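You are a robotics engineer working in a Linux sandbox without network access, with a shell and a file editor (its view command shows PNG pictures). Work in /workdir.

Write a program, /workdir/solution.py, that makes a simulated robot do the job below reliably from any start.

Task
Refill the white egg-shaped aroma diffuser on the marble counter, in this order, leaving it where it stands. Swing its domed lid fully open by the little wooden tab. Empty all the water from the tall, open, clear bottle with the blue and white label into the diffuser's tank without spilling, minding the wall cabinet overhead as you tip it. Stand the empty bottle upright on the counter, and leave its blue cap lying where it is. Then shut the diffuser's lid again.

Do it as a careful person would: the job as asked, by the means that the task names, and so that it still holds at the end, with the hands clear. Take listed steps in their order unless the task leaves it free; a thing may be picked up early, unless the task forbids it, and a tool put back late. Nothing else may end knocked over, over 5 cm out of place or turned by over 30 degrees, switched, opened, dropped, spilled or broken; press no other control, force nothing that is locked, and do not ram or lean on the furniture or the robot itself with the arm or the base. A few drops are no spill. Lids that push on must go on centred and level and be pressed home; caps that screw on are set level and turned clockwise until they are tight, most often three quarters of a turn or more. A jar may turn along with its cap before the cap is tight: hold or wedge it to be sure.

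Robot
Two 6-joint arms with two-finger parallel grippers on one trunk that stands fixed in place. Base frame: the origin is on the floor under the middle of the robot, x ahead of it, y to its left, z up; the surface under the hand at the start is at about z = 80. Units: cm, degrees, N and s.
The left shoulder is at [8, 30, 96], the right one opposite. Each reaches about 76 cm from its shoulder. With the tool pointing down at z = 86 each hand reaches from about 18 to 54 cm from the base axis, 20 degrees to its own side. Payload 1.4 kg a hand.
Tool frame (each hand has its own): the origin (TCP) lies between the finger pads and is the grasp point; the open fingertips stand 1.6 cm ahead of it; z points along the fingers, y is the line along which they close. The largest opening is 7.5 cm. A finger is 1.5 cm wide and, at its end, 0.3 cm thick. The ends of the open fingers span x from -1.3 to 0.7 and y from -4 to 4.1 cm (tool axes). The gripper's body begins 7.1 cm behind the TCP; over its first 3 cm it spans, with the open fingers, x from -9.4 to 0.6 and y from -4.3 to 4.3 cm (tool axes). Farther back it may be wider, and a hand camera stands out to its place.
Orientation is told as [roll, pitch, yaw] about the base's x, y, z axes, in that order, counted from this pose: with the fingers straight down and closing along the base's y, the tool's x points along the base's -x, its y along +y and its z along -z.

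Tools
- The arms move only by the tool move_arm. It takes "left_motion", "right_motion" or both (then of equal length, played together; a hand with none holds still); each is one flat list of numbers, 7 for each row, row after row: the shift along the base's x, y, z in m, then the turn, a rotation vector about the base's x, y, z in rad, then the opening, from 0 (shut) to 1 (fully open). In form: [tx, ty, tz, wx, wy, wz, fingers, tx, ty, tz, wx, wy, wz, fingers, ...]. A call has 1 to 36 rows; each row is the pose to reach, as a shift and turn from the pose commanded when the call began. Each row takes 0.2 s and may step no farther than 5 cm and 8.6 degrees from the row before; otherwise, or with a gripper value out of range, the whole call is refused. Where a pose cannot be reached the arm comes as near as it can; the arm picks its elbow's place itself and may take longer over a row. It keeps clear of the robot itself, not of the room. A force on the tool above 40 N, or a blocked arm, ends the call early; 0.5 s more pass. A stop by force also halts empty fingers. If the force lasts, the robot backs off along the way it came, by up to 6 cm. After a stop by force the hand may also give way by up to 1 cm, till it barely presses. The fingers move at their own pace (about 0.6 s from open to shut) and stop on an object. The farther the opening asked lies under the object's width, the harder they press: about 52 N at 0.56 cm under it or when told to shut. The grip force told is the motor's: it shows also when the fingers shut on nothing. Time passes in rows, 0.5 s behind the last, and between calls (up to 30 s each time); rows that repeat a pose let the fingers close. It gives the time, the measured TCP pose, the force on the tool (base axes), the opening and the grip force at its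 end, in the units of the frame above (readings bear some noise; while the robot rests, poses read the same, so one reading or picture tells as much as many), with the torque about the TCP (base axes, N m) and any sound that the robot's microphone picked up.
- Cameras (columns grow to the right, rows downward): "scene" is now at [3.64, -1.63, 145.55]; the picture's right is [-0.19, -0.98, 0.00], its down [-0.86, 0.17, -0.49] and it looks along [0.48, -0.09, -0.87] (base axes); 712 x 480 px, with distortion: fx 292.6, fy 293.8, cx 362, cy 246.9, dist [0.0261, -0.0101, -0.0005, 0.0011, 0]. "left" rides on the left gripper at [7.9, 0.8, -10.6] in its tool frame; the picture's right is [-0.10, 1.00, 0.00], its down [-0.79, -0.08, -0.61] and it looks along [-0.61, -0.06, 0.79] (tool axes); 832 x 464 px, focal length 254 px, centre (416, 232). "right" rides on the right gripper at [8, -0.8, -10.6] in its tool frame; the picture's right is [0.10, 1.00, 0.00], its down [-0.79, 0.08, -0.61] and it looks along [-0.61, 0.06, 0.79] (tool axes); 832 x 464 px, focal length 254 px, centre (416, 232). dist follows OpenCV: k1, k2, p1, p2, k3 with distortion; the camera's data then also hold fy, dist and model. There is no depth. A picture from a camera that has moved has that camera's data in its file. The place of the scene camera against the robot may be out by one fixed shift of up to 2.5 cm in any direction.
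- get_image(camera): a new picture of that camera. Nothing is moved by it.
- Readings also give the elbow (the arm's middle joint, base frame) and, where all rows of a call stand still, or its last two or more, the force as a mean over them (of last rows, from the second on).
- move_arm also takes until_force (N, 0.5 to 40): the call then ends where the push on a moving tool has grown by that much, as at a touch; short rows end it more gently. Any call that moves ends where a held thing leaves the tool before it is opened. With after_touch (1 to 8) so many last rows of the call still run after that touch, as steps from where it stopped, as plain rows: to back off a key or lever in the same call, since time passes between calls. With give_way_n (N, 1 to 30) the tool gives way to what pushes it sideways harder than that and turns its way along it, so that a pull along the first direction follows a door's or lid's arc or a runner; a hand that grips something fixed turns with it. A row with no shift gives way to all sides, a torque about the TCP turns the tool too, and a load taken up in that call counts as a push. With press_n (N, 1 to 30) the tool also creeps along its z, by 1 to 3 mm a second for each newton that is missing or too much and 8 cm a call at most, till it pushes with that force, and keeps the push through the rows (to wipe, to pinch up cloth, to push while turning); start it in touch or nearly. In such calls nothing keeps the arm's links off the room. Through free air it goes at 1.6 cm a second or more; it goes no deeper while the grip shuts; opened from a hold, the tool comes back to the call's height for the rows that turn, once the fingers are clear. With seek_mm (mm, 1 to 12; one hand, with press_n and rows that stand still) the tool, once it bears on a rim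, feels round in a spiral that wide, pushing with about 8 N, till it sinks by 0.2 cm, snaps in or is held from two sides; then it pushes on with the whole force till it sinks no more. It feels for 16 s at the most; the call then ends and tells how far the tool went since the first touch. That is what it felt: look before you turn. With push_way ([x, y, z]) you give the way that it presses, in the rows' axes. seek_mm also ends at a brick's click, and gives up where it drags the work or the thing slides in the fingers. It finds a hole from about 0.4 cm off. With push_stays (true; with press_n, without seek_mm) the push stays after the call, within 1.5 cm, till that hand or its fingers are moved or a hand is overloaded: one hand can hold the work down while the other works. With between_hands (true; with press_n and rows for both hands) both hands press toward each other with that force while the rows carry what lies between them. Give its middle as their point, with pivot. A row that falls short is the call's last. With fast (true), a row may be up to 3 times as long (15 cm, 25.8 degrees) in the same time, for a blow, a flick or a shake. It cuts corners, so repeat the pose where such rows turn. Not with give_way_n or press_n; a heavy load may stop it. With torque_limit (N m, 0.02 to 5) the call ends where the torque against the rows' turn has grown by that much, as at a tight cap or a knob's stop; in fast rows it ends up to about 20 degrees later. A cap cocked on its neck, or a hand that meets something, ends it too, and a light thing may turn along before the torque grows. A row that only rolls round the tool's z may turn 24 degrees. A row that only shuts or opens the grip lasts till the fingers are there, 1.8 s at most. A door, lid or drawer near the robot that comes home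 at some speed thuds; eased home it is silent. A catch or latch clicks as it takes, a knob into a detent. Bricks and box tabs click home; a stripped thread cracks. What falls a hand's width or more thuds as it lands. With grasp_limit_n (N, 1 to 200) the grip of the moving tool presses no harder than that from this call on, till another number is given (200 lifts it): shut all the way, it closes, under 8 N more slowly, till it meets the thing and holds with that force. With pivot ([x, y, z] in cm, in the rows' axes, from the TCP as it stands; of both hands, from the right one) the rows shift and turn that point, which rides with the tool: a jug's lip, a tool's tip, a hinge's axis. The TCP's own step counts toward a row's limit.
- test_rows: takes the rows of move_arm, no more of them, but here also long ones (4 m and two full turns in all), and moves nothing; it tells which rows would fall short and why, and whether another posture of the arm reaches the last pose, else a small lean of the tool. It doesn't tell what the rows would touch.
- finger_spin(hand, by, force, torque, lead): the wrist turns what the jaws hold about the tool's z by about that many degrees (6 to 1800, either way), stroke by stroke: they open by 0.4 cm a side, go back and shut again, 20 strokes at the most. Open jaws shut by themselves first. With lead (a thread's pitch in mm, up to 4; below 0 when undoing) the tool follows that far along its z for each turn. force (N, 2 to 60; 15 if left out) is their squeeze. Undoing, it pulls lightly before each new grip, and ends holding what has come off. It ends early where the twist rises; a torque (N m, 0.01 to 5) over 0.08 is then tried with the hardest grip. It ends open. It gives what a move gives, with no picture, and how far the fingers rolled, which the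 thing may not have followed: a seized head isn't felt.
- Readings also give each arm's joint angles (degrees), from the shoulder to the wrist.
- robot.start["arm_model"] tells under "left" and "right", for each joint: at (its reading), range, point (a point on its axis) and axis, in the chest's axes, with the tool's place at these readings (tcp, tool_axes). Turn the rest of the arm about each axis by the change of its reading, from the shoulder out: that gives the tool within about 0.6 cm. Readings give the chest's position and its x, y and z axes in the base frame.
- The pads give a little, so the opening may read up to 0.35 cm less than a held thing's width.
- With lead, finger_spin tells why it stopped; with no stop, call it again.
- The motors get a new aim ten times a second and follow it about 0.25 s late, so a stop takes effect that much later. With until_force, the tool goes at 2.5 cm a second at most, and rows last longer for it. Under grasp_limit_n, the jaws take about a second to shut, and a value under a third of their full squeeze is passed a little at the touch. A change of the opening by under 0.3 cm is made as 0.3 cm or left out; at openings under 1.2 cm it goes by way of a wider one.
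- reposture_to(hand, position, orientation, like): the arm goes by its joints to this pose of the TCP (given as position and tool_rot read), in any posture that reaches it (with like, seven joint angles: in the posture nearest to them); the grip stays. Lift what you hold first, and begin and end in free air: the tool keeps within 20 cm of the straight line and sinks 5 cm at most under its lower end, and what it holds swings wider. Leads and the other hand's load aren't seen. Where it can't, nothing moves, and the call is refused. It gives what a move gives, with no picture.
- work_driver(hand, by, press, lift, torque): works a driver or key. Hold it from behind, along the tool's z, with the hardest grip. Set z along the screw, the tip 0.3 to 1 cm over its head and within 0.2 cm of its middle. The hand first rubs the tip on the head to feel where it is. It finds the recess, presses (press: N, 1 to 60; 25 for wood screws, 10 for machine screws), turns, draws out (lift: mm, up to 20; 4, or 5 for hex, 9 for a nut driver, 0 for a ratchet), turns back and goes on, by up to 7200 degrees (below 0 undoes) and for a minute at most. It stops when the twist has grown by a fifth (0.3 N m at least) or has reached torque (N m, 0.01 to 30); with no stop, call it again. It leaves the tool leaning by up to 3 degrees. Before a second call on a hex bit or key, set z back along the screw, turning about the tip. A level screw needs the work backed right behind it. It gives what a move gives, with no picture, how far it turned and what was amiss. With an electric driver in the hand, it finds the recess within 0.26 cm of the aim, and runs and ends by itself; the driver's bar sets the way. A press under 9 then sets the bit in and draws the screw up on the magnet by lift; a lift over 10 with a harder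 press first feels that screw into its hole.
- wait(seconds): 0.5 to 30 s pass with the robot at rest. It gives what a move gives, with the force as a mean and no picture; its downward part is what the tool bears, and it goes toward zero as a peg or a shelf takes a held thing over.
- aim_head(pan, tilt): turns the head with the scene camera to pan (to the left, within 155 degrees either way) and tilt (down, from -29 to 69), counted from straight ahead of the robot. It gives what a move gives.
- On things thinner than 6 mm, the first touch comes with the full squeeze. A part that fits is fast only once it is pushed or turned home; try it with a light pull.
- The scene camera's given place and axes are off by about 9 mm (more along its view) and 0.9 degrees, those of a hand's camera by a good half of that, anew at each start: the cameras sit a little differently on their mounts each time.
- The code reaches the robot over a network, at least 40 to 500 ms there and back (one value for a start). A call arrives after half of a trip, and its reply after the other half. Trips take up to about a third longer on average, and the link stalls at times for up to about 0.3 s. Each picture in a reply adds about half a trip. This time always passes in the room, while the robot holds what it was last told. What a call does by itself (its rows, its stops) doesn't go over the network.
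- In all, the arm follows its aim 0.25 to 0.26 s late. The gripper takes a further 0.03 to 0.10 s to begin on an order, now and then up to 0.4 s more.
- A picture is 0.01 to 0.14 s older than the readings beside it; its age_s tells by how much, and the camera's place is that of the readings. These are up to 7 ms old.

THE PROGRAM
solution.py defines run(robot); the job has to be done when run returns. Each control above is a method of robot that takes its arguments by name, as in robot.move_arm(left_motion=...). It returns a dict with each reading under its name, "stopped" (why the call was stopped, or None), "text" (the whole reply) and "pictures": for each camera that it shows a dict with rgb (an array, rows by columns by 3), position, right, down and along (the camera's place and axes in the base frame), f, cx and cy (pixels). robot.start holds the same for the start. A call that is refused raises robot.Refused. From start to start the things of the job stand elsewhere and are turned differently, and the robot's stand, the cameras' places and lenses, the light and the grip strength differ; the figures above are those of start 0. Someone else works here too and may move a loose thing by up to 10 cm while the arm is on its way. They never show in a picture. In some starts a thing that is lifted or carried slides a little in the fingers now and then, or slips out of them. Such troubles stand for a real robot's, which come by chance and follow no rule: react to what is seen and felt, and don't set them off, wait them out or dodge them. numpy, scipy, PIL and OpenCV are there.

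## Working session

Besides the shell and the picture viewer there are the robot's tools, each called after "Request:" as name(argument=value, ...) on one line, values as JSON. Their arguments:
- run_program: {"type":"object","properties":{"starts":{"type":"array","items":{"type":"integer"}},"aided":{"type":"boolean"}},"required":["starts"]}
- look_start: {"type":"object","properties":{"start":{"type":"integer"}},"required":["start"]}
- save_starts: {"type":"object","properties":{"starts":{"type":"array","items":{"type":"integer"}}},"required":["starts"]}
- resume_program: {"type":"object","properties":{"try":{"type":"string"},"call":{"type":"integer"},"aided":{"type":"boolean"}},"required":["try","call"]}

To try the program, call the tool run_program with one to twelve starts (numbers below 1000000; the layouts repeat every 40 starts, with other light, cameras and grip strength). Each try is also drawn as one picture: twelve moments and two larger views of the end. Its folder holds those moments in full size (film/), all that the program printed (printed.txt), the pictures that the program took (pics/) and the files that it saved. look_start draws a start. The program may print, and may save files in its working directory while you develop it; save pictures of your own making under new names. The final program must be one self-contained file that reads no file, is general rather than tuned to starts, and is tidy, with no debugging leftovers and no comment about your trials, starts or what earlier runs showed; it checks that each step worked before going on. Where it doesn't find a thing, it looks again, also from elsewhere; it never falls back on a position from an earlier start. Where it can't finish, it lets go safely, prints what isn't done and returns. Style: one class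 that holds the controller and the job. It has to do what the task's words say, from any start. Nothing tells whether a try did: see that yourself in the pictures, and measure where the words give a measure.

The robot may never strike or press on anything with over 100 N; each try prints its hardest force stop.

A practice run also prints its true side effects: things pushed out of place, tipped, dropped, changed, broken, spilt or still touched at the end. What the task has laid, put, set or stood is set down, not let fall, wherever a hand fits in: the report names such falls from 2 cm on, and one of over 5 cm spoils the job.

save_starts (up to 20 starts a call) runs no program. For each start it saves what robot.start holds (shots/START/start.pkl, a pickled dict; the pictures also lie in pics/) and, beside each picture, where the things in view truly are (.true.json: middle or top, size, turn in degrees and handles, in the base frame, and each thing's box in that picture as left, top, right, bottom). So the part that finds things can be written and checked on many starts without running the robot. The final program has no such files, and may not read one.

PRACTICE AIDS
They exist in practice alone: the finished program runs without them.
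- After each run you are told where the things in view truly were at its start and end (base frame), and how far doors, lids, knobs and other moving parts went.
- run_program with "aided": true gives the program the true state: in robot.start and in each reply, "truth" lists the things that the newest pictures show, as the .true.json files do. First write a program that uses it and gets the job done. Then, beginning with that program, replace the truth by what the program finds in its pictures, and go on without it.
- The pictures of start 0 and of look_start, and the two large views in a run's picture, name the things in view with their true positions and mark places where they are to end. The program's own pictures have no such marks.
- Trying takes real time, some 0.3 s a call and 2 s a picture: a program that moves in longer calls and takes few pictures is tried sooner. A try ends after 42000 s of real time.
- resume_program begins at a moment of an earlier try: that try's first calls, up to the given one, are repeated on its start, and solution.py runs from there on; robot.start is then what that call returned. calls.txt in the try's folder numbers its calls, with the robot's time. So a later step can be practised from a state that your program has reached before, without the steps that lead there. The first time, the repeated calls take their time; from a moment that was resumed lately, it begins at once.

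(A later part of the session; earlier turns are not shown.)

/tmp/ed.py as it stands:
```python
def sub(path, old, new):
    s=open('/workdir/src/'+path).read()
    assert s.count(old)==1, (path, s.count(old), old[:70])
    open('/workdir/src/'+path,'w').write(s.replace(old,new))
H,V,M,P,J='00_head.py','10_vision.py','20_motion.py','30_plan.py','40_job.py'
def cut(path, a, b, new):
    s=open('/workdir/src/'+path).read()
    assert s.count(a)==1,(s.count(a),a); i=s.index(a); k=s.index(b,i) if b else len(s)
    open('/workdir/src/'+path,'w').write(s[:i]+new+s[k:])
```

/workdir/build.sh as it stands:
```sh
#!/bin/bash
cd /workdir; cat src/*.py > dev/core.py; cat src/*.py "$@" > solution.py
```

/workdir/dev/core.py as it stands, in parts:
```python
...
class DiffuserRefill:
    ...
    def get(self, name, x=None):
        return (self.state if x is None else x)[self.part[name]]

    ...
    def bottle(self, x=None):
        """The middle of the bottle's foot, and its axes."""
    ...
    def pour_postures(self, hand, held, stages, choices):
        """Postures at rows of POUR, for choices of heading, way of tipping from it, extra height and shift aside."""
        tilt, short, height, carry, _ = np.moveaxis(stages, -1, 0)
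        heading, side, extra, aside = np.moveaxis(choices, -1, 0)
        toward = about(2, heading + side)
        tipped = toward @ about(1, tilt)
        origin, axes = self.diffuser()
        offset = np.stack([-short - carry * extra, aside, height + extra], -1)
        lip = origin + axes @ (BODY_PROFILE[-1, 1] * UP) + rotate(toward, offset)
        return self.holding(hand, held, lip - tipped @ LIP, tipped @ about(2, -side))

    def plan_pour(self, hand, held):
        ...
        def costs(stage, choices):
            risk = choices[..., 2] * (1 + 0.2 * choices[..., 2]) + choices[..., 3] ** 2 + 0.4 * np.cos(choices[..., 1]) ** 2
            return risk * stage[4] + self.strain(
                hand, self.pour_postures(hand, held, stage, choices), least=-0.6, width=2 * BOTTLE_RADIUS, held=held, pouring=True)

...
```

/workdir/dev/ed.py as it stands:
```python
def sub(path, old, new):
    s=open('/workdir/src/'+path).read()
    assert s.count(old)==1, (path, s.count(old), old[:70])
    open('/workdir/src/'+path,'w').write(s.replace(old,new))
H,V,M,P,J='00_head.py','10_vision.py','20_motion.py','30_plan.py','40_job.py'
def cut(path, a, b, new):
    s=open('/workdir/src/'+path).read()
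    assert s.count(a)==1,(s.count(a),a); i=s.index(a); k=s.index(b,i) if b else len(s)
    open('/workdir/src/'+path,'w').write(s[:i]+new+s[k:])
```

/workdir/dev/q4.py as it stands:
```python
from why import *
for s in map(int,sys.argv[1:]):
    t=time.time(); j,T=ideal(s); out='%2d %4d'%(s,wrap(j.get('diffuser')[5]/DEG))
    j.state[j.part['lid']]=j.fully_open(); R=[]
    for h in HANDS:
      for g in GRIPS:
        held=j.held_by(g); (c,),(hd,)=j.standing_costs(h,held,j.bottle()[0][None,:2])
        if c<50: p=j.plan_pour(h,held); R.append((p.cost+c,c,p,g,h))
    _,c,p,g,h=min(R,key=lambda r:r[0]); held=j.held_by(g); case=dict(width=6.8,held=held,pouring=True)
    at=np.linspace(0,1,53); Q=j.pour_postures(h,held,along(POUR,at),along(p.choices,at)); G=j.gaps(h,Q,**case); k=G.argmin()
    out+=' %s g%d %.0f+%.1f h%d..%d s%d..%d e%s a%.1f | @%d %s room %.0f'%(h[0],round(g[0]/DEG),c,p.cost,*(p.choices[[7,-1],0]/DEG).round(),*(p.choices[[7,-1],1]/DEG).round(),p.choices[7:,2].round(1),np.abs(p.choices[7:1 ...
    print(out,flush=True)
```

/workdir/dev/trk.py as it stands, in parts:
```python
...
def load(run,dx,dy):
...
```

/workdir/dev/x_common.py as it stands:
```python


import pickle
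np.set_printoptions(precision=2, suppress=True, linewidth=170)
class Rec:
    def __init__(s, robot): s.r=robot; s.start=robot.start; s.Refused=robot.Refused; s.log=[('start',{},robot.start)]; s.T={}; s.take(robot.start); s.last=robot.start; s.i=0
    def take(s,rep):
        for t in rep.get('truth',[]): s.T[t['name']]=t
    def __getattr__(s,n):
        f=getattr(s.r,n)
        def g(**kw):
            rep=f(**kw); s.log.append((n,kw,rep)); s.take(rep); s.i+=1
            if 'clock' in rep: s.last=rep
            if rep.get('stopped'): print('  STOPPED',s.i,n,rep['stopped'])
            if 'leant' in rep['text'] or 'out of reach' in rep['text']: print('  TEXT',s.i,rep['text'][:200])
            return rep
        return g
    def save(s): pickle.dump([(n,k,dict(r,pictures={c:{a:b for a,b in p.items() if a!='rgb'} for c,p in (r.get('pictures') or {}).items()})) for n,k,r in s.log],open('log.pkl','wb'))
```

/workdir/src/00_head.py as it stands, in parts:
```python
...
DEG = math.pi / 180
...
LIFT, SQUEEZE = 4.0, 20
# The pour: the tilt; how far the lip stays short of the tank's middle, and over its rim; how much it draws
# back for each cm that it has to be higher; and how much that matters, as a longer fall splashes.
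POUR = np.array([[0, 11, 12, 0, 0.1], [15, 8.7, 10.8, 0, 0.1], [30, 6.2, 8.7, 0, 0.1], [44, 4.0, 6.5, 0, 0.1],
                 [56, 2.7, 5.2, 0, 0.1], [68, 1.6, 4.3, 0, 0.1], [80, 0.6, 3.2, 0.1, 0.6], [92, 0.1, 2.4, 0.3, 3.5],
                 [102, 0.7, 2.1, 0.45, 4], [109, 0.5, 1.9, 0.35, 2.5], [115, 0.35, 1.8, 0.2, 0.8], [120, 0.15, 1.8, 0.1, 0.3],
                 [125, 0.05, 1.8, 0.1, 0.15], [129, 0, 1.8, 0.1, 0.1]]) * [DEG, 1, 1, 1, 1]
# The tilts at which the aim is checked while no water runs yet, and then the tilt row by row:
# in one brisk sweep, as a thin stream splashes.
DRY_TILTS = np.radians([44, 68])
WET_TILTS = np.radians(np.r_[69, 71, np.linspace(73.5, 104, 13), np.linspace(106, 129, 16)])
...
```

```bash
cd /workdir; cat > dev/e1.py <<'E'
from ed import *
cut(H,"# The pour: the tilt;","# The tilts at which","""# The pour: the tilt; how far the lip stays short of the tank's middle, and over its rim; how much it draws
# back for each cm that it has to be higher; how much that matters, as a longer fall splashes; and how
# little room will do round the balls that stand for the hand and the bottle.
POUR = np.array([[0, 11, 12, 0, 0.1, 0.5], [15, 8.7, 10.8, 0, 0.1, 0.5], [30, 6.2, 8.7, 0, 0.1, 0.5], [44, 4.0, 6.5, 0, 0.1, 0.5],
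                 [56, 2.7, 5.2, 0, 0.1, 0.5], [68, 1.6, 4.3, 0, 0.1, 0.3], [80, 0.6, 3.2, 0.1, 0.6, -0.2],
                 [92, 0.1, 2.4, 0.3, 3.5, -0.6], [102, 0.7, 2.1, 0.45, 4, -0.6], [109, 0.5, 1.9, 0.35, 2.5, -0.6],
                 [115, 0.35, 1.8, 0.2, 0.8, -0.2], [120, 0.15, 1.8, 0.1, 0.3, 0], [125, 0.05, 1.8, 0.1, 0.15, 0.2],
                 [129, 0, 1.8, 0.1, 0.1, 0.2]]) * [DEG, 1, 1, 1, 1, 1]
""")
sub(P,"least=-0.6, width","least=stage[5], width")
sub(P,"tilt, short, height, carry, _ = np.moveaxis(stages, -1, 0)","tilt, short, height, carry = np.moveaxis(stages, -1, 0)[:4]")
E
cd dev; python3 e1.py && cd .. && ./build.sh dev/x_common.py dev/x3.py; cd dev; export OMP_NUM_THREADS=1 OPENBLAS_NUM_THREADS=1; python3 q4.py 1 5 6 7 10 11 12 16 18 > ../v/1.txt & python3 q4.py 19 24 25 27 28 29 32 33 38 > ../v/2.txt; wait; cat ../v/1.txt ../v/2.txt
```

```text
 1   66 r g18 2+3.5 h2..-10 s-52..-50 e[0.2 0.2 1.  2.3 4.  5.7 6. ] a0.1 | @92 -0.5 clutter/49 j3:27 room 6
 5  -68 r g13 2+1.8 h31..40 s52..50 e[0.  0.1 0.5 1.3 2.5 4.1 6. ] a0.0 | @99 -0.5 clutter/46 j6:32 room 7
 6   77 r g13 2+1.6 h-39..-40 s-30..-30 e[0.1 0.2 0.5 1.3 2.6 4.2 6. ] a0.0 | @118 0.2 diffuser/32 j6:9 room 8
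 7  -96 r g13 2+2.6 h-10..0 s68..70 e[0.4 0.4 0.7 1.4 2.3 3.2 4. ] a1.1 | @92 -0.1 diffuser/20 j5:17 room 4
10  -76 r g13 3+2.5 h20..0 s60..70 e[0.2 0.  0.2 1.  2.3 4.  6. ] a0.1 | @102 -0.2 diffuser/20 j3:28 room 3
11   36 r g18 3+4.0 h-30..-30 s-47..-40 e[0.3 0.3 1.1 2.4 4.  5.4 6. ] a0.2 | @102 -0.5 diffuser/32 j6:9 room 2
12  -23 r g18 3+2.9 h70..100 s20..10 e[0.  0.  0.  0.  1.  2.2 4. ] a0.0 | @62 -0.4 clutter/46 j4:24 room 8
16  -80 r g13 3+2.2 h6..20 s54..60 e[0.1 0.4 0.8 1.7 2.9 4.3 6. ] a0.3 | @113 -0.1 clutter/46 j5:20 room 6
18  -88 r g13 6+1.8 h36..30 s60..60 e[0.4 0.5 0.7 1.1 1.5 1.9 2.2] a0.2 | @102 0.3 diffuser/20 j3:21 room 1
19   12 r g18 3+2.6 h89..100 s40..20 e[0.5 0.2 0.5 1.2 2.3 3.3 4. ] a0.3 | @92 -0.4 diffuser/32 j6:10 room 7
24  -40 r g18 3+2.4 h50..60 s50..40 e[0.  0.  0.  1.  2.2 4.  6. ] a0.0 | @85 -1.4 clutter/46 j3:42 room 6
25  -59 r g18 3+2.6 h29..40 s38..50 e[0.1 0.4 1.2 2.4 4.  5.3 6. ] a0.2 | @105 -0.6 diffuser/32 j4:26 room 4
27   11 r g18 3+2.9 h-67..-60 s-23..-20 e[0.5 0.1 0.1 0.4 1.1 1.7 2.2] a0.3 | @102 -0.1 diffuser/21 j6:8 room 8
28   73 r g13 3+2.8 h-28..-10 s-50..-50 e[0.2 0.  0.2 1.  2.3 4.  6. ] a0.0 | @110 -0.3 diffuser/32 j6:5 room 1
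29  -82 r g13 2+2.1 h7..20 s60..60 e[0.4 0.4 0.5 1.  1.7 2.8 4. ] a0.5 | @107 -0.0 clutter/46 j3:17 room 14
32 -180 l g13 2+1.9 h-22..-30 s60..60 e[0.4 0.5 0.7 1.1 1.5 1.9 2.2] a0.2 | @102 0.3 diffuser/20 j3:20 room 1
33   13 r g18 3+5.6 h-47..-40 s-38..-30 e[1.1 0.3 0.3 1.  1.9 2.2 2.2] a0.8 | @94 -0.7 diffuser/32 j6:10 room 4
38   55 r g13 2+1.8 h-55..-60 s-20..-20 e[0.1 0.2 0.5 1.3 2.6 4.2 6. ] a0.3 | @122 0.6 diffuser/32 j6:10 room 8
```

```bash
cd /workdir; cat dev/g7.py; cat dev/g6.py; ls keep/023_start24 | head -3; ls keep/*/surveys.pkl; cat dev/b.py; python3 dev/b.py 028_start51 028_start52 028_start67 | cut -c1-200
```

```text
"redo the logged surveys with the present code"
from rep import *
import copy
m=load()
for run in sys.argv[1:]:
    rb=Fake(run); out=[]; prev=None
    for i,V,T in pickle.load(open(f'/workdir/keep/{run}/surveys.pkl','rb')):
        j=m.Dev(rb); j.log=[]; vars(j).update(copy.deepcopy(V)); rb.i=i-1; j.withdraw=lambda *a:None; e=''
        try: j.survey()
        except m.Trouble as t: e=' !'+str(t)[4:12]
        D=T['aroma diffuser']; ev=[l.split()[-1] for l in j.log if 'lid search' in l]
        out.append('%d: y%+.0f l%.0f%+.0f ev%s%s'%(i,(j.get('diffuser')[5]/m.DEG-D['yaw']+270)%360-180,T['aroma diffuser lid']['now'],j.get('lid')[0]/m.DEG-T['aroma diffuser lid']['now'],ev[-1] if ev else '',e))
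    print(run[4:],' | '.join(out),flush=True)
"collect the surveys of old runs: state before, the three pictures, truth"
from rep import *
import io,contextlib,copy
for run in sys.argv[1:]:
    m=load(f'/workdir/runs/{run}/solution.py'); rb=Fake(run); j=m.Dev(rb); j.log=[]; S=[]
    def hook(i,n,kw):
        if i>5 and rb.L[i][0]=='aim_head':
            T=dict(rb.T); [T.update({t['name']:t for t in rb.L[i+k][2].get('truth',[])}) for k in (1,2,3)]
            S.append((i,copy.deepcopy({k:v for k,v in vars(j).items() if k not in('robot','log','clutter')}),T))
    rb.hook=hook
    try:
        with contextlib.redirect_stdout(io.StringIO()): j.refill()
    except End: pass
    pickle.dump(S,open(f'/workdir/keep/{run}/surveys.pkl','wb')); print(run,len(S),rb.i,len(rb.L),flush=True)
000_left.json
000_left.png
000_right.json
keep/023_start1/surveys.pkl
keep/023_start11/surveys.pkl
keep/023_start12/surveys.pkl
keep/023_start13/surveys.pkl
keep/023_start15/surveys.pkl
keep/023_start18/surveys.pkl
keep/023_start19/surveys.pkl
keep/023_start24/surveys.pkl
keep/023_start25/surveys.pkl
keep/023_start27/surveys.pkl
keep/023_start33/surveys.pkl
keep/023_start38/surveys.pkl
"very brief notes: b.py run [from to]: plans, setbacks, and changes of the true state"
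import sys,re,pickle,numpy as np
for run in [a for a in sys.argv[1:] if '_' in a]:
    L=pickle.load(open(f'/workdir/runs/{run}/log.pkl','rb')); ev=[]; last={}
    for i,(n,k,r) in enumerate(L):
        for t in r.get('truth',[]):
            if t['name'] in('aroma diffuser',):
                v=np.array([*t['centre'][:2],t['yaw']/8,t.get('tilt',0)/5])
                if t['name'] not in last or np.abs(v-last[t['name']]).max()>.45: ev.append((i,'D%s y%d t%d'%(t['centre'][:2],(t['yaw']+90)%360-180,t.get('tilt',0)))); last[t['name']]=v
    for l in open(f'/workdir/runs/{run}/notes.txt'):
        m=re.match(r'\[(\d+)\] (.*)',l)
        if not m: continue
        if re.match('SETBACK|plan',m[2]): ev.append((int(m[1]),m[2].replace('.0,',',').replace('.0]',']').replace('SETBACK','!!')))
        elif re.match('lifted|stood|down',m[2]): ev.append((int(m[1]),m[2].split()[0]))
        elif m[2].startswith('survey'): ev.append((int(m[1]),'survey '+re.search(r'lid \S+ \S+',m[2])[0]))
        elif m[2].startswith('push') and 'true' in m[2]: ev.append((int(m[1]),'>%.0f'%float(m[2].split()[-1]) if m[2].split()[-1]!='None' else '>?'))
    print('==',run,' '.join((e if e[0]=='>' else '| %d %s'%(i,e)) for i,e in sorted(ev,key=lambda e:e[0])).replace(',',''))
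== 028_start51 | 0 D[65.8 -13.9] y36 t0 | 12 survey lid -0.0 /0 | 12 plan right None 1 3.4 [[-24 8 -60] [-40 8 -24]] | 25 D[66.1 -13.7] y32 t0 | 32 D[66.3 -13.8] y28 t0 | 34 D[66.5 -14.7] y24 t0 >4 >1
== 028_start52 | 0 D[57.9 -23.6] y-23 t0 | 12 survey lid -0.0 /0 | 12 plan right None 1 5.2 [[-56 24 -48] [-64 40 12]] >7 >14 >18 >18 | 42 !! the fingertips came off the lid | 49 survey lid 18.3 /22 |
== 028_start67 | 0 D[59.3 -18.2] y11 t3 | 12 survey lid -0.0 /0 | 12 plan right None -1 2.9 [[72 0 60] [72 8 12]] | 28 !! the right arm was held back on its way | 36 survey lid -0.0 /0 | 36 plan right
```

```bash
cd /workdir; python3 dev/b.py 028_start51 028_start52 028_start67 028_start41 028_start68 028_start73 028_start59 028_start53| sed -E 's/plan  [0-9.]+ \[\[[^|]*\|/pour |/g'; cat dev/rep.py; cat dev/n.py
```

```text
== 028_start51 | 0 D[65.8 -13.9] y36 t0 | 12 survey lid -0.0 /0 | 12 plan right None 1 3.4 [[-24 8 -60] [-40 8 -24]] | 25 D[66.1 -13.7] y32 t0 | 32 D[66.3 -13.8] y28 t0 | 34 D[66.5 -14.7] y24 t0 >4 >15 >16 >16 | 62 !! the fingertips came off the lid | 69 survey lid 16.0 /18 | 69 plan right None 1 4.2 [[-32 0 -48] [-40 8 -12]] >18 >29 >40 >50 >60 >72 >81 >92 >104 | 129 survey lid 105.0 /102 | 129 plan right 15.0 (array([7.4 0.  2.4]) [84 7 1.5]) | 146 lifted | 147 pour | 171 down | 174 stood | 180 survey lid 105.0 /104 | 180 plan right (2 0.0) 0 0.8 [[-24 24 12] [-24 24 12]] >96 >84 >72 >62 >54 >44 >33 >23 >14 >3 | 240 survey lid -0.0 /1
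== 028_start52 | 0 D[57.9 -23.6] y-23 t0 | 12 survey lid -0.0 /0 | 12 plan right None 1 5.2 [[-56 24 -48] [-64 40 12]] >7 >14 >18 >18 | 42 !! the fingertips came off the lid | 49 survey lid 18.3 /22 | 49 plan right None -1 2.5 [[40 0 48] [48 16 36]] >23 >32 >41 >50 >60 >71 >82 >92 >104 | 109 survey lid 105.0 /102 | 109 plan right 7.1 (array([7.4 0.  2.4]) [52 7 1.5]) | 124 lifted | 125 pour | 148 down | 151 stood | 157 survey lid 105.0 /103 | 157 plan right (2 0.0) 0 0.5 [[32 24 -12] [32 24 -12]] >98 >86 >75 >65 >53 >44 >33 >23 >12 >2 | 214 survey lid -0.0 /1
== 028_start67 | 0 D[59.3 -18.2] y11 t3 | 12 survey lid -0.0 /0 | 12 plan right None -1 2.9 [[72 0 60] [72 8 12]] | 28 !! the right arm was held back on its way | 36 survey lid -0.0 /0 | 36 plan right None 1 2.8 [[-48 8 -60] [-48 16 -48]] >10 >21 >24 >24 | 71 !! the fingertips came off the lid | 79 survey lid 24.2 /25 | 79 plan right None -1 2.2 [[64 8 60] [72 16 24]] >25 >34 >42 | 104 D[59.4 -18.2] y7 t3 >53 >64 >72 >82 >93 >104 | 128 D[59.3 -18.6] y2 t3 | 136 survey lid 105.0 /103 | 136 plan right 14.1 (array([8.9 0.  2. ]) [76 7 1.5]) | 152 lifted | 153 pour | 155 !! the right arm was held back on its way | 156 !! the bottle is not in the fingers | 163 survey lid 105.0 /103 | 163 plan right 10.1 (array([7.4 0.  2.4]) [84 7 1.5]) | 180 lifted | 181 pour | 206 down | 209 stood | 215 survey lid 105.0 /103 | 215 plan right (2 0.0) 0 0.5 [[56 24 -12] [56 24 -12]] >100 >88 >77 >64 >53 >42 >32 >23 >11 >1 | 275 survey lid -0.0 /1
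== 028_start41 | 0 D[68.6 -16.1] y66 t0 | 12 survey lid -0.0 /0 | 12 plan right None -1 6.6 [[8 40 -48] [0 8 -36]] >6 >14 >27 >34 >45 >54 >66 >76 >86 | 66 D[68.4 -16.5] y70 t0 >97 | 78 survey lid 100.3 /100 | 78 plan right 7.9 (array([7.4 0.  2.4]) [12 7 1.5]) | 93 lifted | 94 pour | 118 down | 121 stood | 127 survey lid 100.9 /101 | 127 plan right (2 0.0) 0 0.9 [[0 16 0] [0 16 0]] >97 >87 >76 >66 >55 >44 >34 >24 >14 >5 | 185 survey lid 0.5 /1
== 028_start68 | 0 D[66.8 -7.7] y73 t0 | 12 survey lid -0.0 /0 | 12 plan right None 1 3.1 [[16 32 -60] [-8 16 -48]] >9 >16 >26 >36 >48 >58 >70 >82 >93 >105 | 74 survey lid 105.0 /104 | 74 plan right 9.0 (array([7.4 0.  2.4]) [68 7 1.5]) | 93 lifted | 94 pour | 118 down | 121 stood | 127 survey lid 105.0 /104 | 127 plan right (2 0.0) 0 0.9 [[0 16 0] [0 16 0]] >103 >93 >80 >68 >57 >46 >35 >25 >14 >3 | 184 survey lid -0.0 /1
== 028_start73 | 0 D[63.4 -10.2] y13 t0 | 12 survey lid -0.0 /0 | 12 plan left None 1 2.9 [[-48 16 -72] [-56 16 -36]] >7 >14 >25 >36 >46 >57 >69 >80 >92 >104 | 74 survey lid 105.0 /102 | 74 plan right 14.9 (array([7.4 0.  2.4]) [60 7 1.5]) | 89 lifted | 90 pour | 114 down | 117 stood | 123 survey lid 105.0 /103 | 123 plan right (2 0.0) 0 0.7 [[56 24 -24] [56 24 -12]] >98 >85 >74 >63 >52 >43 >33 >21 >13 >3 | 183 survey lid -0.0 /0
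== 028_start59 | 0 D[55.6 -7.3] y12 t0 | 12 survey lid -0.0 /0 | 12 plan left None 1 1.6 [[-64 24 -60] [-64 24 -48]] >9 >20 >28 >37 >48 >60 >72 >84 >95 >105 | 72 survey lid 105.0 /102 | 72 plan right 6.3 (array([7.4 0.  2.4]) [60 7 1.5]) | 88 lifted | 89 pour | 111 down | 114 stood | 120 survey lid 105.0 /102 | 120 plan right (2 0.0) 0 0.5 [[64 24 -12] [64 24 -12]] >96 >85 >73 >63 >52 >42 >31 >23 >10 >1 | 177 survey lid -0.0 /1
== 028_start53 | 0 D[72.9 -20.5] y146 t0 | 12 survey lid -0.0 /0 | 12 plan right None 0 1.3 [[16 0 84] [0 0 0]] >9 >17 >29 >38 >48 >60 >70 >81 >91 | 61 D[71.6 -20.7] y153 t1 >105 | 65 D[71.2 -21.3] y160 t3 | 66 D[71.6 -20.6] y151 t0 | 72 survey lid 105.0 /105 | 72 plan right 3.4 (array([8.9 0.  2. ]) [52 7 1.5]) | 87 lifted | 88 pour | 112 down | 115 stood | 121 survey lid 105.0 /104 | 121 plan right None -1 2.2 [[32 16 0] [40 16 -12]] >96 >85 >75 >64 >53 >42 >31 >20 >11 >-0 | 186 survey lid -0.0 /0
"replay a run's log through the solution.py that made it (or the present one)"
import sys,pickle,importlib.util,numpy as np,cv2
sys.path.insert(0,'/workdir'); from mont import mont; from lg import log
np.set_printoptions(precision=2,suppress=True,linewidth=170)
class End(Exception): pass
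class Fake:
    Refused=type('Refused',(Exception,),{})
    def __init__(s,run,upto=1e9): s.L=log(run); s.start=s.L[0][2]; s.i=0; s.upto=upto; s.T={}; s.take(s.start); s.hook=None
    def take(s,rep):
        for t in rep.get('truth',[]): s.T[t['name']]=t
    def save(s): pass
    def __getattr__(s,n):
        def g(**kw):
            if s.hook: s.hook(s.i,n,kw)
            s.i+=1
            if s.i>=min(len(s.L),s.upto+1): raise End
            m,k,r=s.L[s.i]
            if m!=n: print('DIVERGED at',s.i,m,n); raise End
            s.take(r); return r
        return g
def load(path='/workdir/solution.py'):
    sp=importlib.util.spec_from_file_location('sol',path); m=importlib.util.module_from_spec(sp); sp.loader.exec_module(m); return m
def overlay(j,v,r,sc=1):
    im=cv2.resize(np.ascontiguousarray(v.picture['rgb'][...,::-1]),None,fx=sc,fy=sc,interpolation=cv2.INTER_CUBIC)
    for u,g in zip(j.drawn(v,r.model,r.state),r.good): cv2.circle(im,tuple(((u+.5)*sc-.5).round().astype(int).tolist()),1,(0,255,0) if g else (0,0,255),-1)
    return im
"short form of a run's notes: n.py run [from to] [all]"
import sys,re
run=sys.argv[1]; a,b=(int(sys.argv[2]),int(sys.argv[3])) if len(sys.argv)>3 else (0,9999); last={}
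for l in open(f'/workdir/runs/{run}/notes.txt'):
    m=re.match(r'\[(\d+)\]',l)
    if not m or not a<=int(m[1])<=b: continue
    if 'all' not in sys.argv and re.match(r'\[\d+\] (track|lid search)',l) and 'NO' not in l: continue
    l=l.strip()
    for key,pat in (('D',r' D \[.*?\] \S+ / \[.*?\]'),('B',r' B \[.*?\] \S+ / \[.*?\] \d+'),('w',r' w \S+')):
        m=re.search(pat,l)
        if m:
            if last.get(key)==m[0]: l=l.replace(m[0],'')
            last[key]=m[0]
    print(re.sub(r' +',' ',l).replace('[ ','[').replace(' ]',']').replace(',',''))
```

```bash
cd /workdir; python3 dev/n.py 028_start51 12 63 | cut -c1-150; echo; python3 dev/n.py 028_start52 12 43| cut -c1-150; echo; python3 dev/n.py 028_start67 12 72| cut -c1-150; python3 dev/n.py 028_start67 150 165| cut -c1-150; cat runs/028_start67/printed.txt
```

```text
[12] survey r 0 lid -0.0 /0 D [65.8 -13.9 85.5] 0 / [67.8 -14.1] B [36.1 -1.0 89.4] 0 / [37.3 -1.2 89.4] 0 w 0.0 sag0.0 wall 77.2 -52.0
[12] plan right None 1 3.4 [[-24.0 8.0 -60.0] [-40.0 8.0 -24.0]]
[16] track scene diffuser 0/0 tab 0/0 NO
[23] close in r 0 lid -0.0 /0 D [65.8 -13.9 85.5] 0 / [67.3 -14.] B [36.1 -1.0 89.4] 0 / [37. -0.9 89.4] 0 w 7.47 miss [-0.9 0.8 -0.2] sag0.6
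[28] close in r 0 lid -0.0 /0 D [66.2 -13.7 85.5] 0 / [67.3 -14.] miss [0.2 0.3 0.2] sag2.0
[33] close in r 0 lid -0.0 /0 D [66.3 -13.8 85.5] 0 / [67.3 -14.] miss [-0. -0.1 -0.3] sag2.0
[38] track right diffuser 11/11 tab 0/0 NO
[39] track scene diffuser 0/0 tab 0/0 NO
[40] close in r 0 lid -0.0 /0 D [66.5 -14.7 85.5] 0 / [67.3 -14.] B [36.1 -1.0 89.4] 0 / [36.9 -0.9 89.4] 0 miss [-0.1 -0.3 -0.4] sag0.9
[44] track right diffuser 19/19 tab 0/0 NO
[45] track scene diffuser 0/0 tab 0/0 NO
[46] close in r 0 lid -0.0 /0 miss [-0. -0.1 -0.2] sag0.7
[47] push r 0 lid 3.8 /0 D [66.4 -14.7 85.5] 0 / [67.3 -14.] w 7.49 miss [-0.1 -0.1 -1.] sag0.7 seen -2 0.00 true 3.8
[51] push r 0 lid 15.4 /10 miss [0. 0.1 -0.7] sag0.0 seen 14 0.03 true 15.4
[55] push r 0 lid 16.0 /21 D [66.6 -14.8 85.5] 0 / [67.3 -14.] w 7.47 miss [-0.1 0. -0.1] sag0.0 seen -2 0.00 true 16.0
[59] push r 0 lid 16.0 /32 miss [-0. 0. -0.2] sag0.0 seen 18 0.45 true 16.0
[62] SETBACK the fingertips came off the lid

[12] track scene diffuser 0/0 tab 0/0 NO
[12] search scene diffuser 18/25 tab 5/8 NO
[12] track right diffuser 0/0 tab 0/0 NO
[12] search right diffuser 29/37 tab 0/0
[12] track scene diffuser 17/21 tab 5/5 NO
[12] survey r 0 lid -0.0 /0 D [57.9 -23.6 85.5] 0 / [58.1 -23.5] B [43.3 -18.8 89.4] 0 / [43.5 -18.7 89.4] 0 w 0.0 sag0.0 wall 80.8 -53.0
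[12] plan right None 1 5.2 [[-56.0 24.0 -48.0] [-64.0 40.0 12.0]]
[16] track scene diffuser 9/11 tab 0/0 NO
[23] close in r 0 lid -0.0 /0 D [57.9 -23.6 85.5] 0 / [58.3 -23.4] B [43.3 -18.8 89.4] 0 / [43.7 -18.7 89.4] 0 w 7.49 miss [0. 0.2 0.2] sag1.4
[26] close in r 0 lid -0.0 /0 B [43.3 -18.8 89.4] 0 / [43.6 -18.7 89.4] 0 miss [-0. 0. 0.1] sag0.9
[27] push r 0 lid 6.7 /0 miss [0.1 -0. 0.1] sag0.9 seen -2 -0.15 true 6.7
[31] push r 0 lid 14.3 /10 miss [0.3 0.2 0.] sag0.0 seen 18 -0.04 true 14.3
[35] push r 0 lid 18.3 /21 D [57.9 -23.7 85.5] 0 / [58.3 -23.4] miss [-0.1 -0. 0.2] sag0.0 seen 22 0.16 true 18.3
[39] push r 0 lid 18.3 /32 miss [-0.1 -0. 0.] sag0.0 seen 22 0.16 true 18.3
[42] SETBACK the fingertips came off the lid

[12] survey r 0 lid -0.0 /0 D [59.3 -18.2 85.7] 3 / [59.3 -18.3] B [29.8 -9.9 89.4] 0 / [29.9 -9.9 89.4] 0 w 0.0 sag0.0 wall 79.9 -55.5
[12] plan right None -1 2.9 [[72.0 0.0 60.0] [72.0 8.0 12.0]]
[18] track right diffuser 5/5 tab 0/0 NO
[24] track right diffuser 9/9 tab 0/0 NO
[25] close in r 0 lid -0.0 /0 D [59.2 -18.2 85.7] 3 / [59.3 -18.4] w 7.49 miss [0.1 0. 0.3] sag2.2
[28] SETBACK the right arm was held back on its way
[36] survey r 0 lid -0.0 /0 D [59.3 -18.2 85.8] 3 / [58.8 -19.] B [29.8 -9.9 89.4] 0 / [29.5 -9.9 89.4] 0 w 0.0 sag0.0 wall 79.7 -56.0
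[36] plan right None 1 2.8 [[-48.0 8.0 -60.0] [-48.0 16.0 -48.0]]
[40] track scene diffuser 15/15 tab 0/0 NO
[48] close in r 0 lid -0.0 /0 D [59.3 -18.2 85.8] 3 / [58.9 -18.6] B [29.8 -9.9 89.4] 0 / [29.7 -9.6 89.4] 0 w 7.51 miss [-0.1 0.2 0.1] sag0.7
[52] close in r 0 lid 0.7 /0 D [59.4 -18.3 85.8] 3 / [58.9 -18.7] B [29.8 -9.9 89.4] 0 / [29.8 -9.6 89.4] 0 miss [-0.1 0.1 0.3] sag1.2
[55] close in r 0 lid 0.7 /0 miss [0.1 -0. -0.] sag0.3
[56] push r 0 lid 10.5 /0 D [59.3 -18.4 85.8] 3 / [58.9 -18.7] miss [0. -0.2 0.1] sag0.3 seen 12 0.64 true 10.5
[60] push r 0 lid 20.7 /10 miss [0.1 0.1 0.2] sag0.0 seen 22 0.20 true 20.7
[64] push r 0 lid 24.0 /21 D [59.2 -18.6 85.8] 4 / [58.9 -18.7] miss [0. 0. 0.] sag0.0 seen 26 -0.15 true 24.0
[68] push r 0 lid 24.2 /32 D [59.4 -18.3 85.8] 3 / [58.9 -18.7] miss [-0.1 -0.1 -0.4] sag0.0 seen 24 0.19 true 24.2
[71] SETBACK the fingertips came off the lid
[152] lifted r 0 lid 105.0 /103 D [59.3 -18.6 85.8] 3 / [58.6 -19.] B [29.7 -10.1 93.4] 3 / [29.5 -10. 93.4] 1 w 6.53 sag0.7
[153] plan 8.1 [[-30.0 -30.0 2.2 0.0] [-70.0 -30.0 2.3 1.6] [-76.7 -21.7 1.4 1.6] [-71.7 -20.0 2.0 1.6] [-70.0 -20.0 4.0 1.6]]
[155] SETBACK the right arm was held back on its way
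[156] SETBACK the bottle is not in the fingers
[163] survey r 0 lid 105.0 /103 D [59.3 -18.6 85.8] 3 / [59.3 -18.4] B [29.6 -10.6 89.4] 0 / [29.9 -9.9 89.4] 0 w 0.0 sag0.0 wall 80.1 -55.5
[163] plan right 10.1 (array([7.4 0.  2.4]) [84.0 7.0 1.5])
Setback: the right arm was held back on its way.
Setback: the fingertips came off the lid.
  STOPPED 154 move_arm stopped in row 6 (right hand): the held thing left the tool; the commanded pose is now the measured one
Setback: the right arm was held back on its way.
Setback: the bottle is not in the fingers.
The diffuser is refilled and shut, and the bottle stands on the counter.
```

```bash
cd /workdir; cat > dev/q1.py <<'E'
import pickle,sys,numpy as np
run,a,b=sys.argv[1],int(sys.argv[2]),int(sys.argv[3]); h=sys.argv[4] if len(sys.argv)>4 else 'right'
L=pickle.load(open(f'/workdir/runs/{run}/log.pkl','rb'))
for i in range(a,b):
    n,k,r=L[i]
    T={t['name']:t for t in r.get('truth',[])}
    B=T.get('distilled water bottle')
    s=(r['clock'],r[h+'_position'],r[h+'_contact_force'],r[h+'_gripper_width'],r[h+'_grasp_force'],r.get('heard'),len(k.get(h+'_motion',[]))//7) if h+'_position' in r else k
    print(i,n,s,B and (B['centre'],B.get('tilt')))
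E
python3 dev/q1.py 028_start67 146 162
```

```text
146 get_image {'camera': 'right'} ([29.8, -9.9, 89.4], 0)
147 move_arm (238.0, [30.73, -9.57, 88.44], [-1.0, -2.1, 1.1], 6.53, 17.2, None, 4) ([29.9, -9.9, 89.4], 0)
148 wait (239.1, [30.73, -9.57, 88.44], [-1.5, -0.7, 0.9], 6.53, 17.8, None, 0) ([29.9, -9.9, 89.4], 0)
149 get_image {'camera': 'right'} ([29.9, -9.9, 89.4], 0)
150 move_arm (242.9, [30.58, -9.77, 91.78], [-0.3, -0.8, -5.4], 6.53, 17.8, None, 10) ([29.7, -10.1, 92.7], 2)
151 move_arm (244.3, [30.65, -9.72, 92.52], [-1.3, -1.0, -1.4], 6.53, 17.1, None, 4) ([29.7, -10.1, 93.4], 3)
152 get_image {'camera': 'right'} ([29.7, -10.1, 93.4], 3)
153 get_image {'camera': 'right'} ([29.7, -10.1, 93.4], 3)
154 move_arm (253.2, [32.02, -9.43, 95.55], [1.8, -1.6, -1.3], 6.26, 0.0, None, 36) ([29.5, -10.4, 89.4], 0)
155 move_arm (254.7, [32.02, -9.29, 95.92], [0.2, 0.0, -2.0], 3.42, 8.6, None, 4) ([30.1, -10.8, 89.6], 4)
156 move_arm (256.5, [32.13, -9.34, 95.99], [0.1, -0.6, 0.9], 7.45, 0.0, None, 4) ([29.6, -10.6, 89.4], 0)
157 move_arm (262.7, [25.68, -26.66, 107.01], [-1.2, 0.4, -3.2], 7.45, 0.0, None, 17) ([29.6, -10.6, 89.4], 0)
158 move_arm (267.7, [25.65, -26.66, 106.98], [-1.2, 0.1, -3.0], 0.0, 16.0, None, 4) ([29.6, -10.6, 89.4], 0)
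159 move_arm (269.8, [25.65, -26.66, 106.98], [-2.2, 0.2, -3.1], 0.0, 16.6, None, 0) ([29.6, -10.6, 89.4], 0)
160 aim_head (271.2, [25.65, -26.66, 106.98], [-1.1, 0.0, -2.5], 0.0, 16.5, None, 0) ([29.6, -10.6, 89.4], 0)
161 get_image {'camera': 'scene'} ([29.6, -10.6, 89.4], 0)
```

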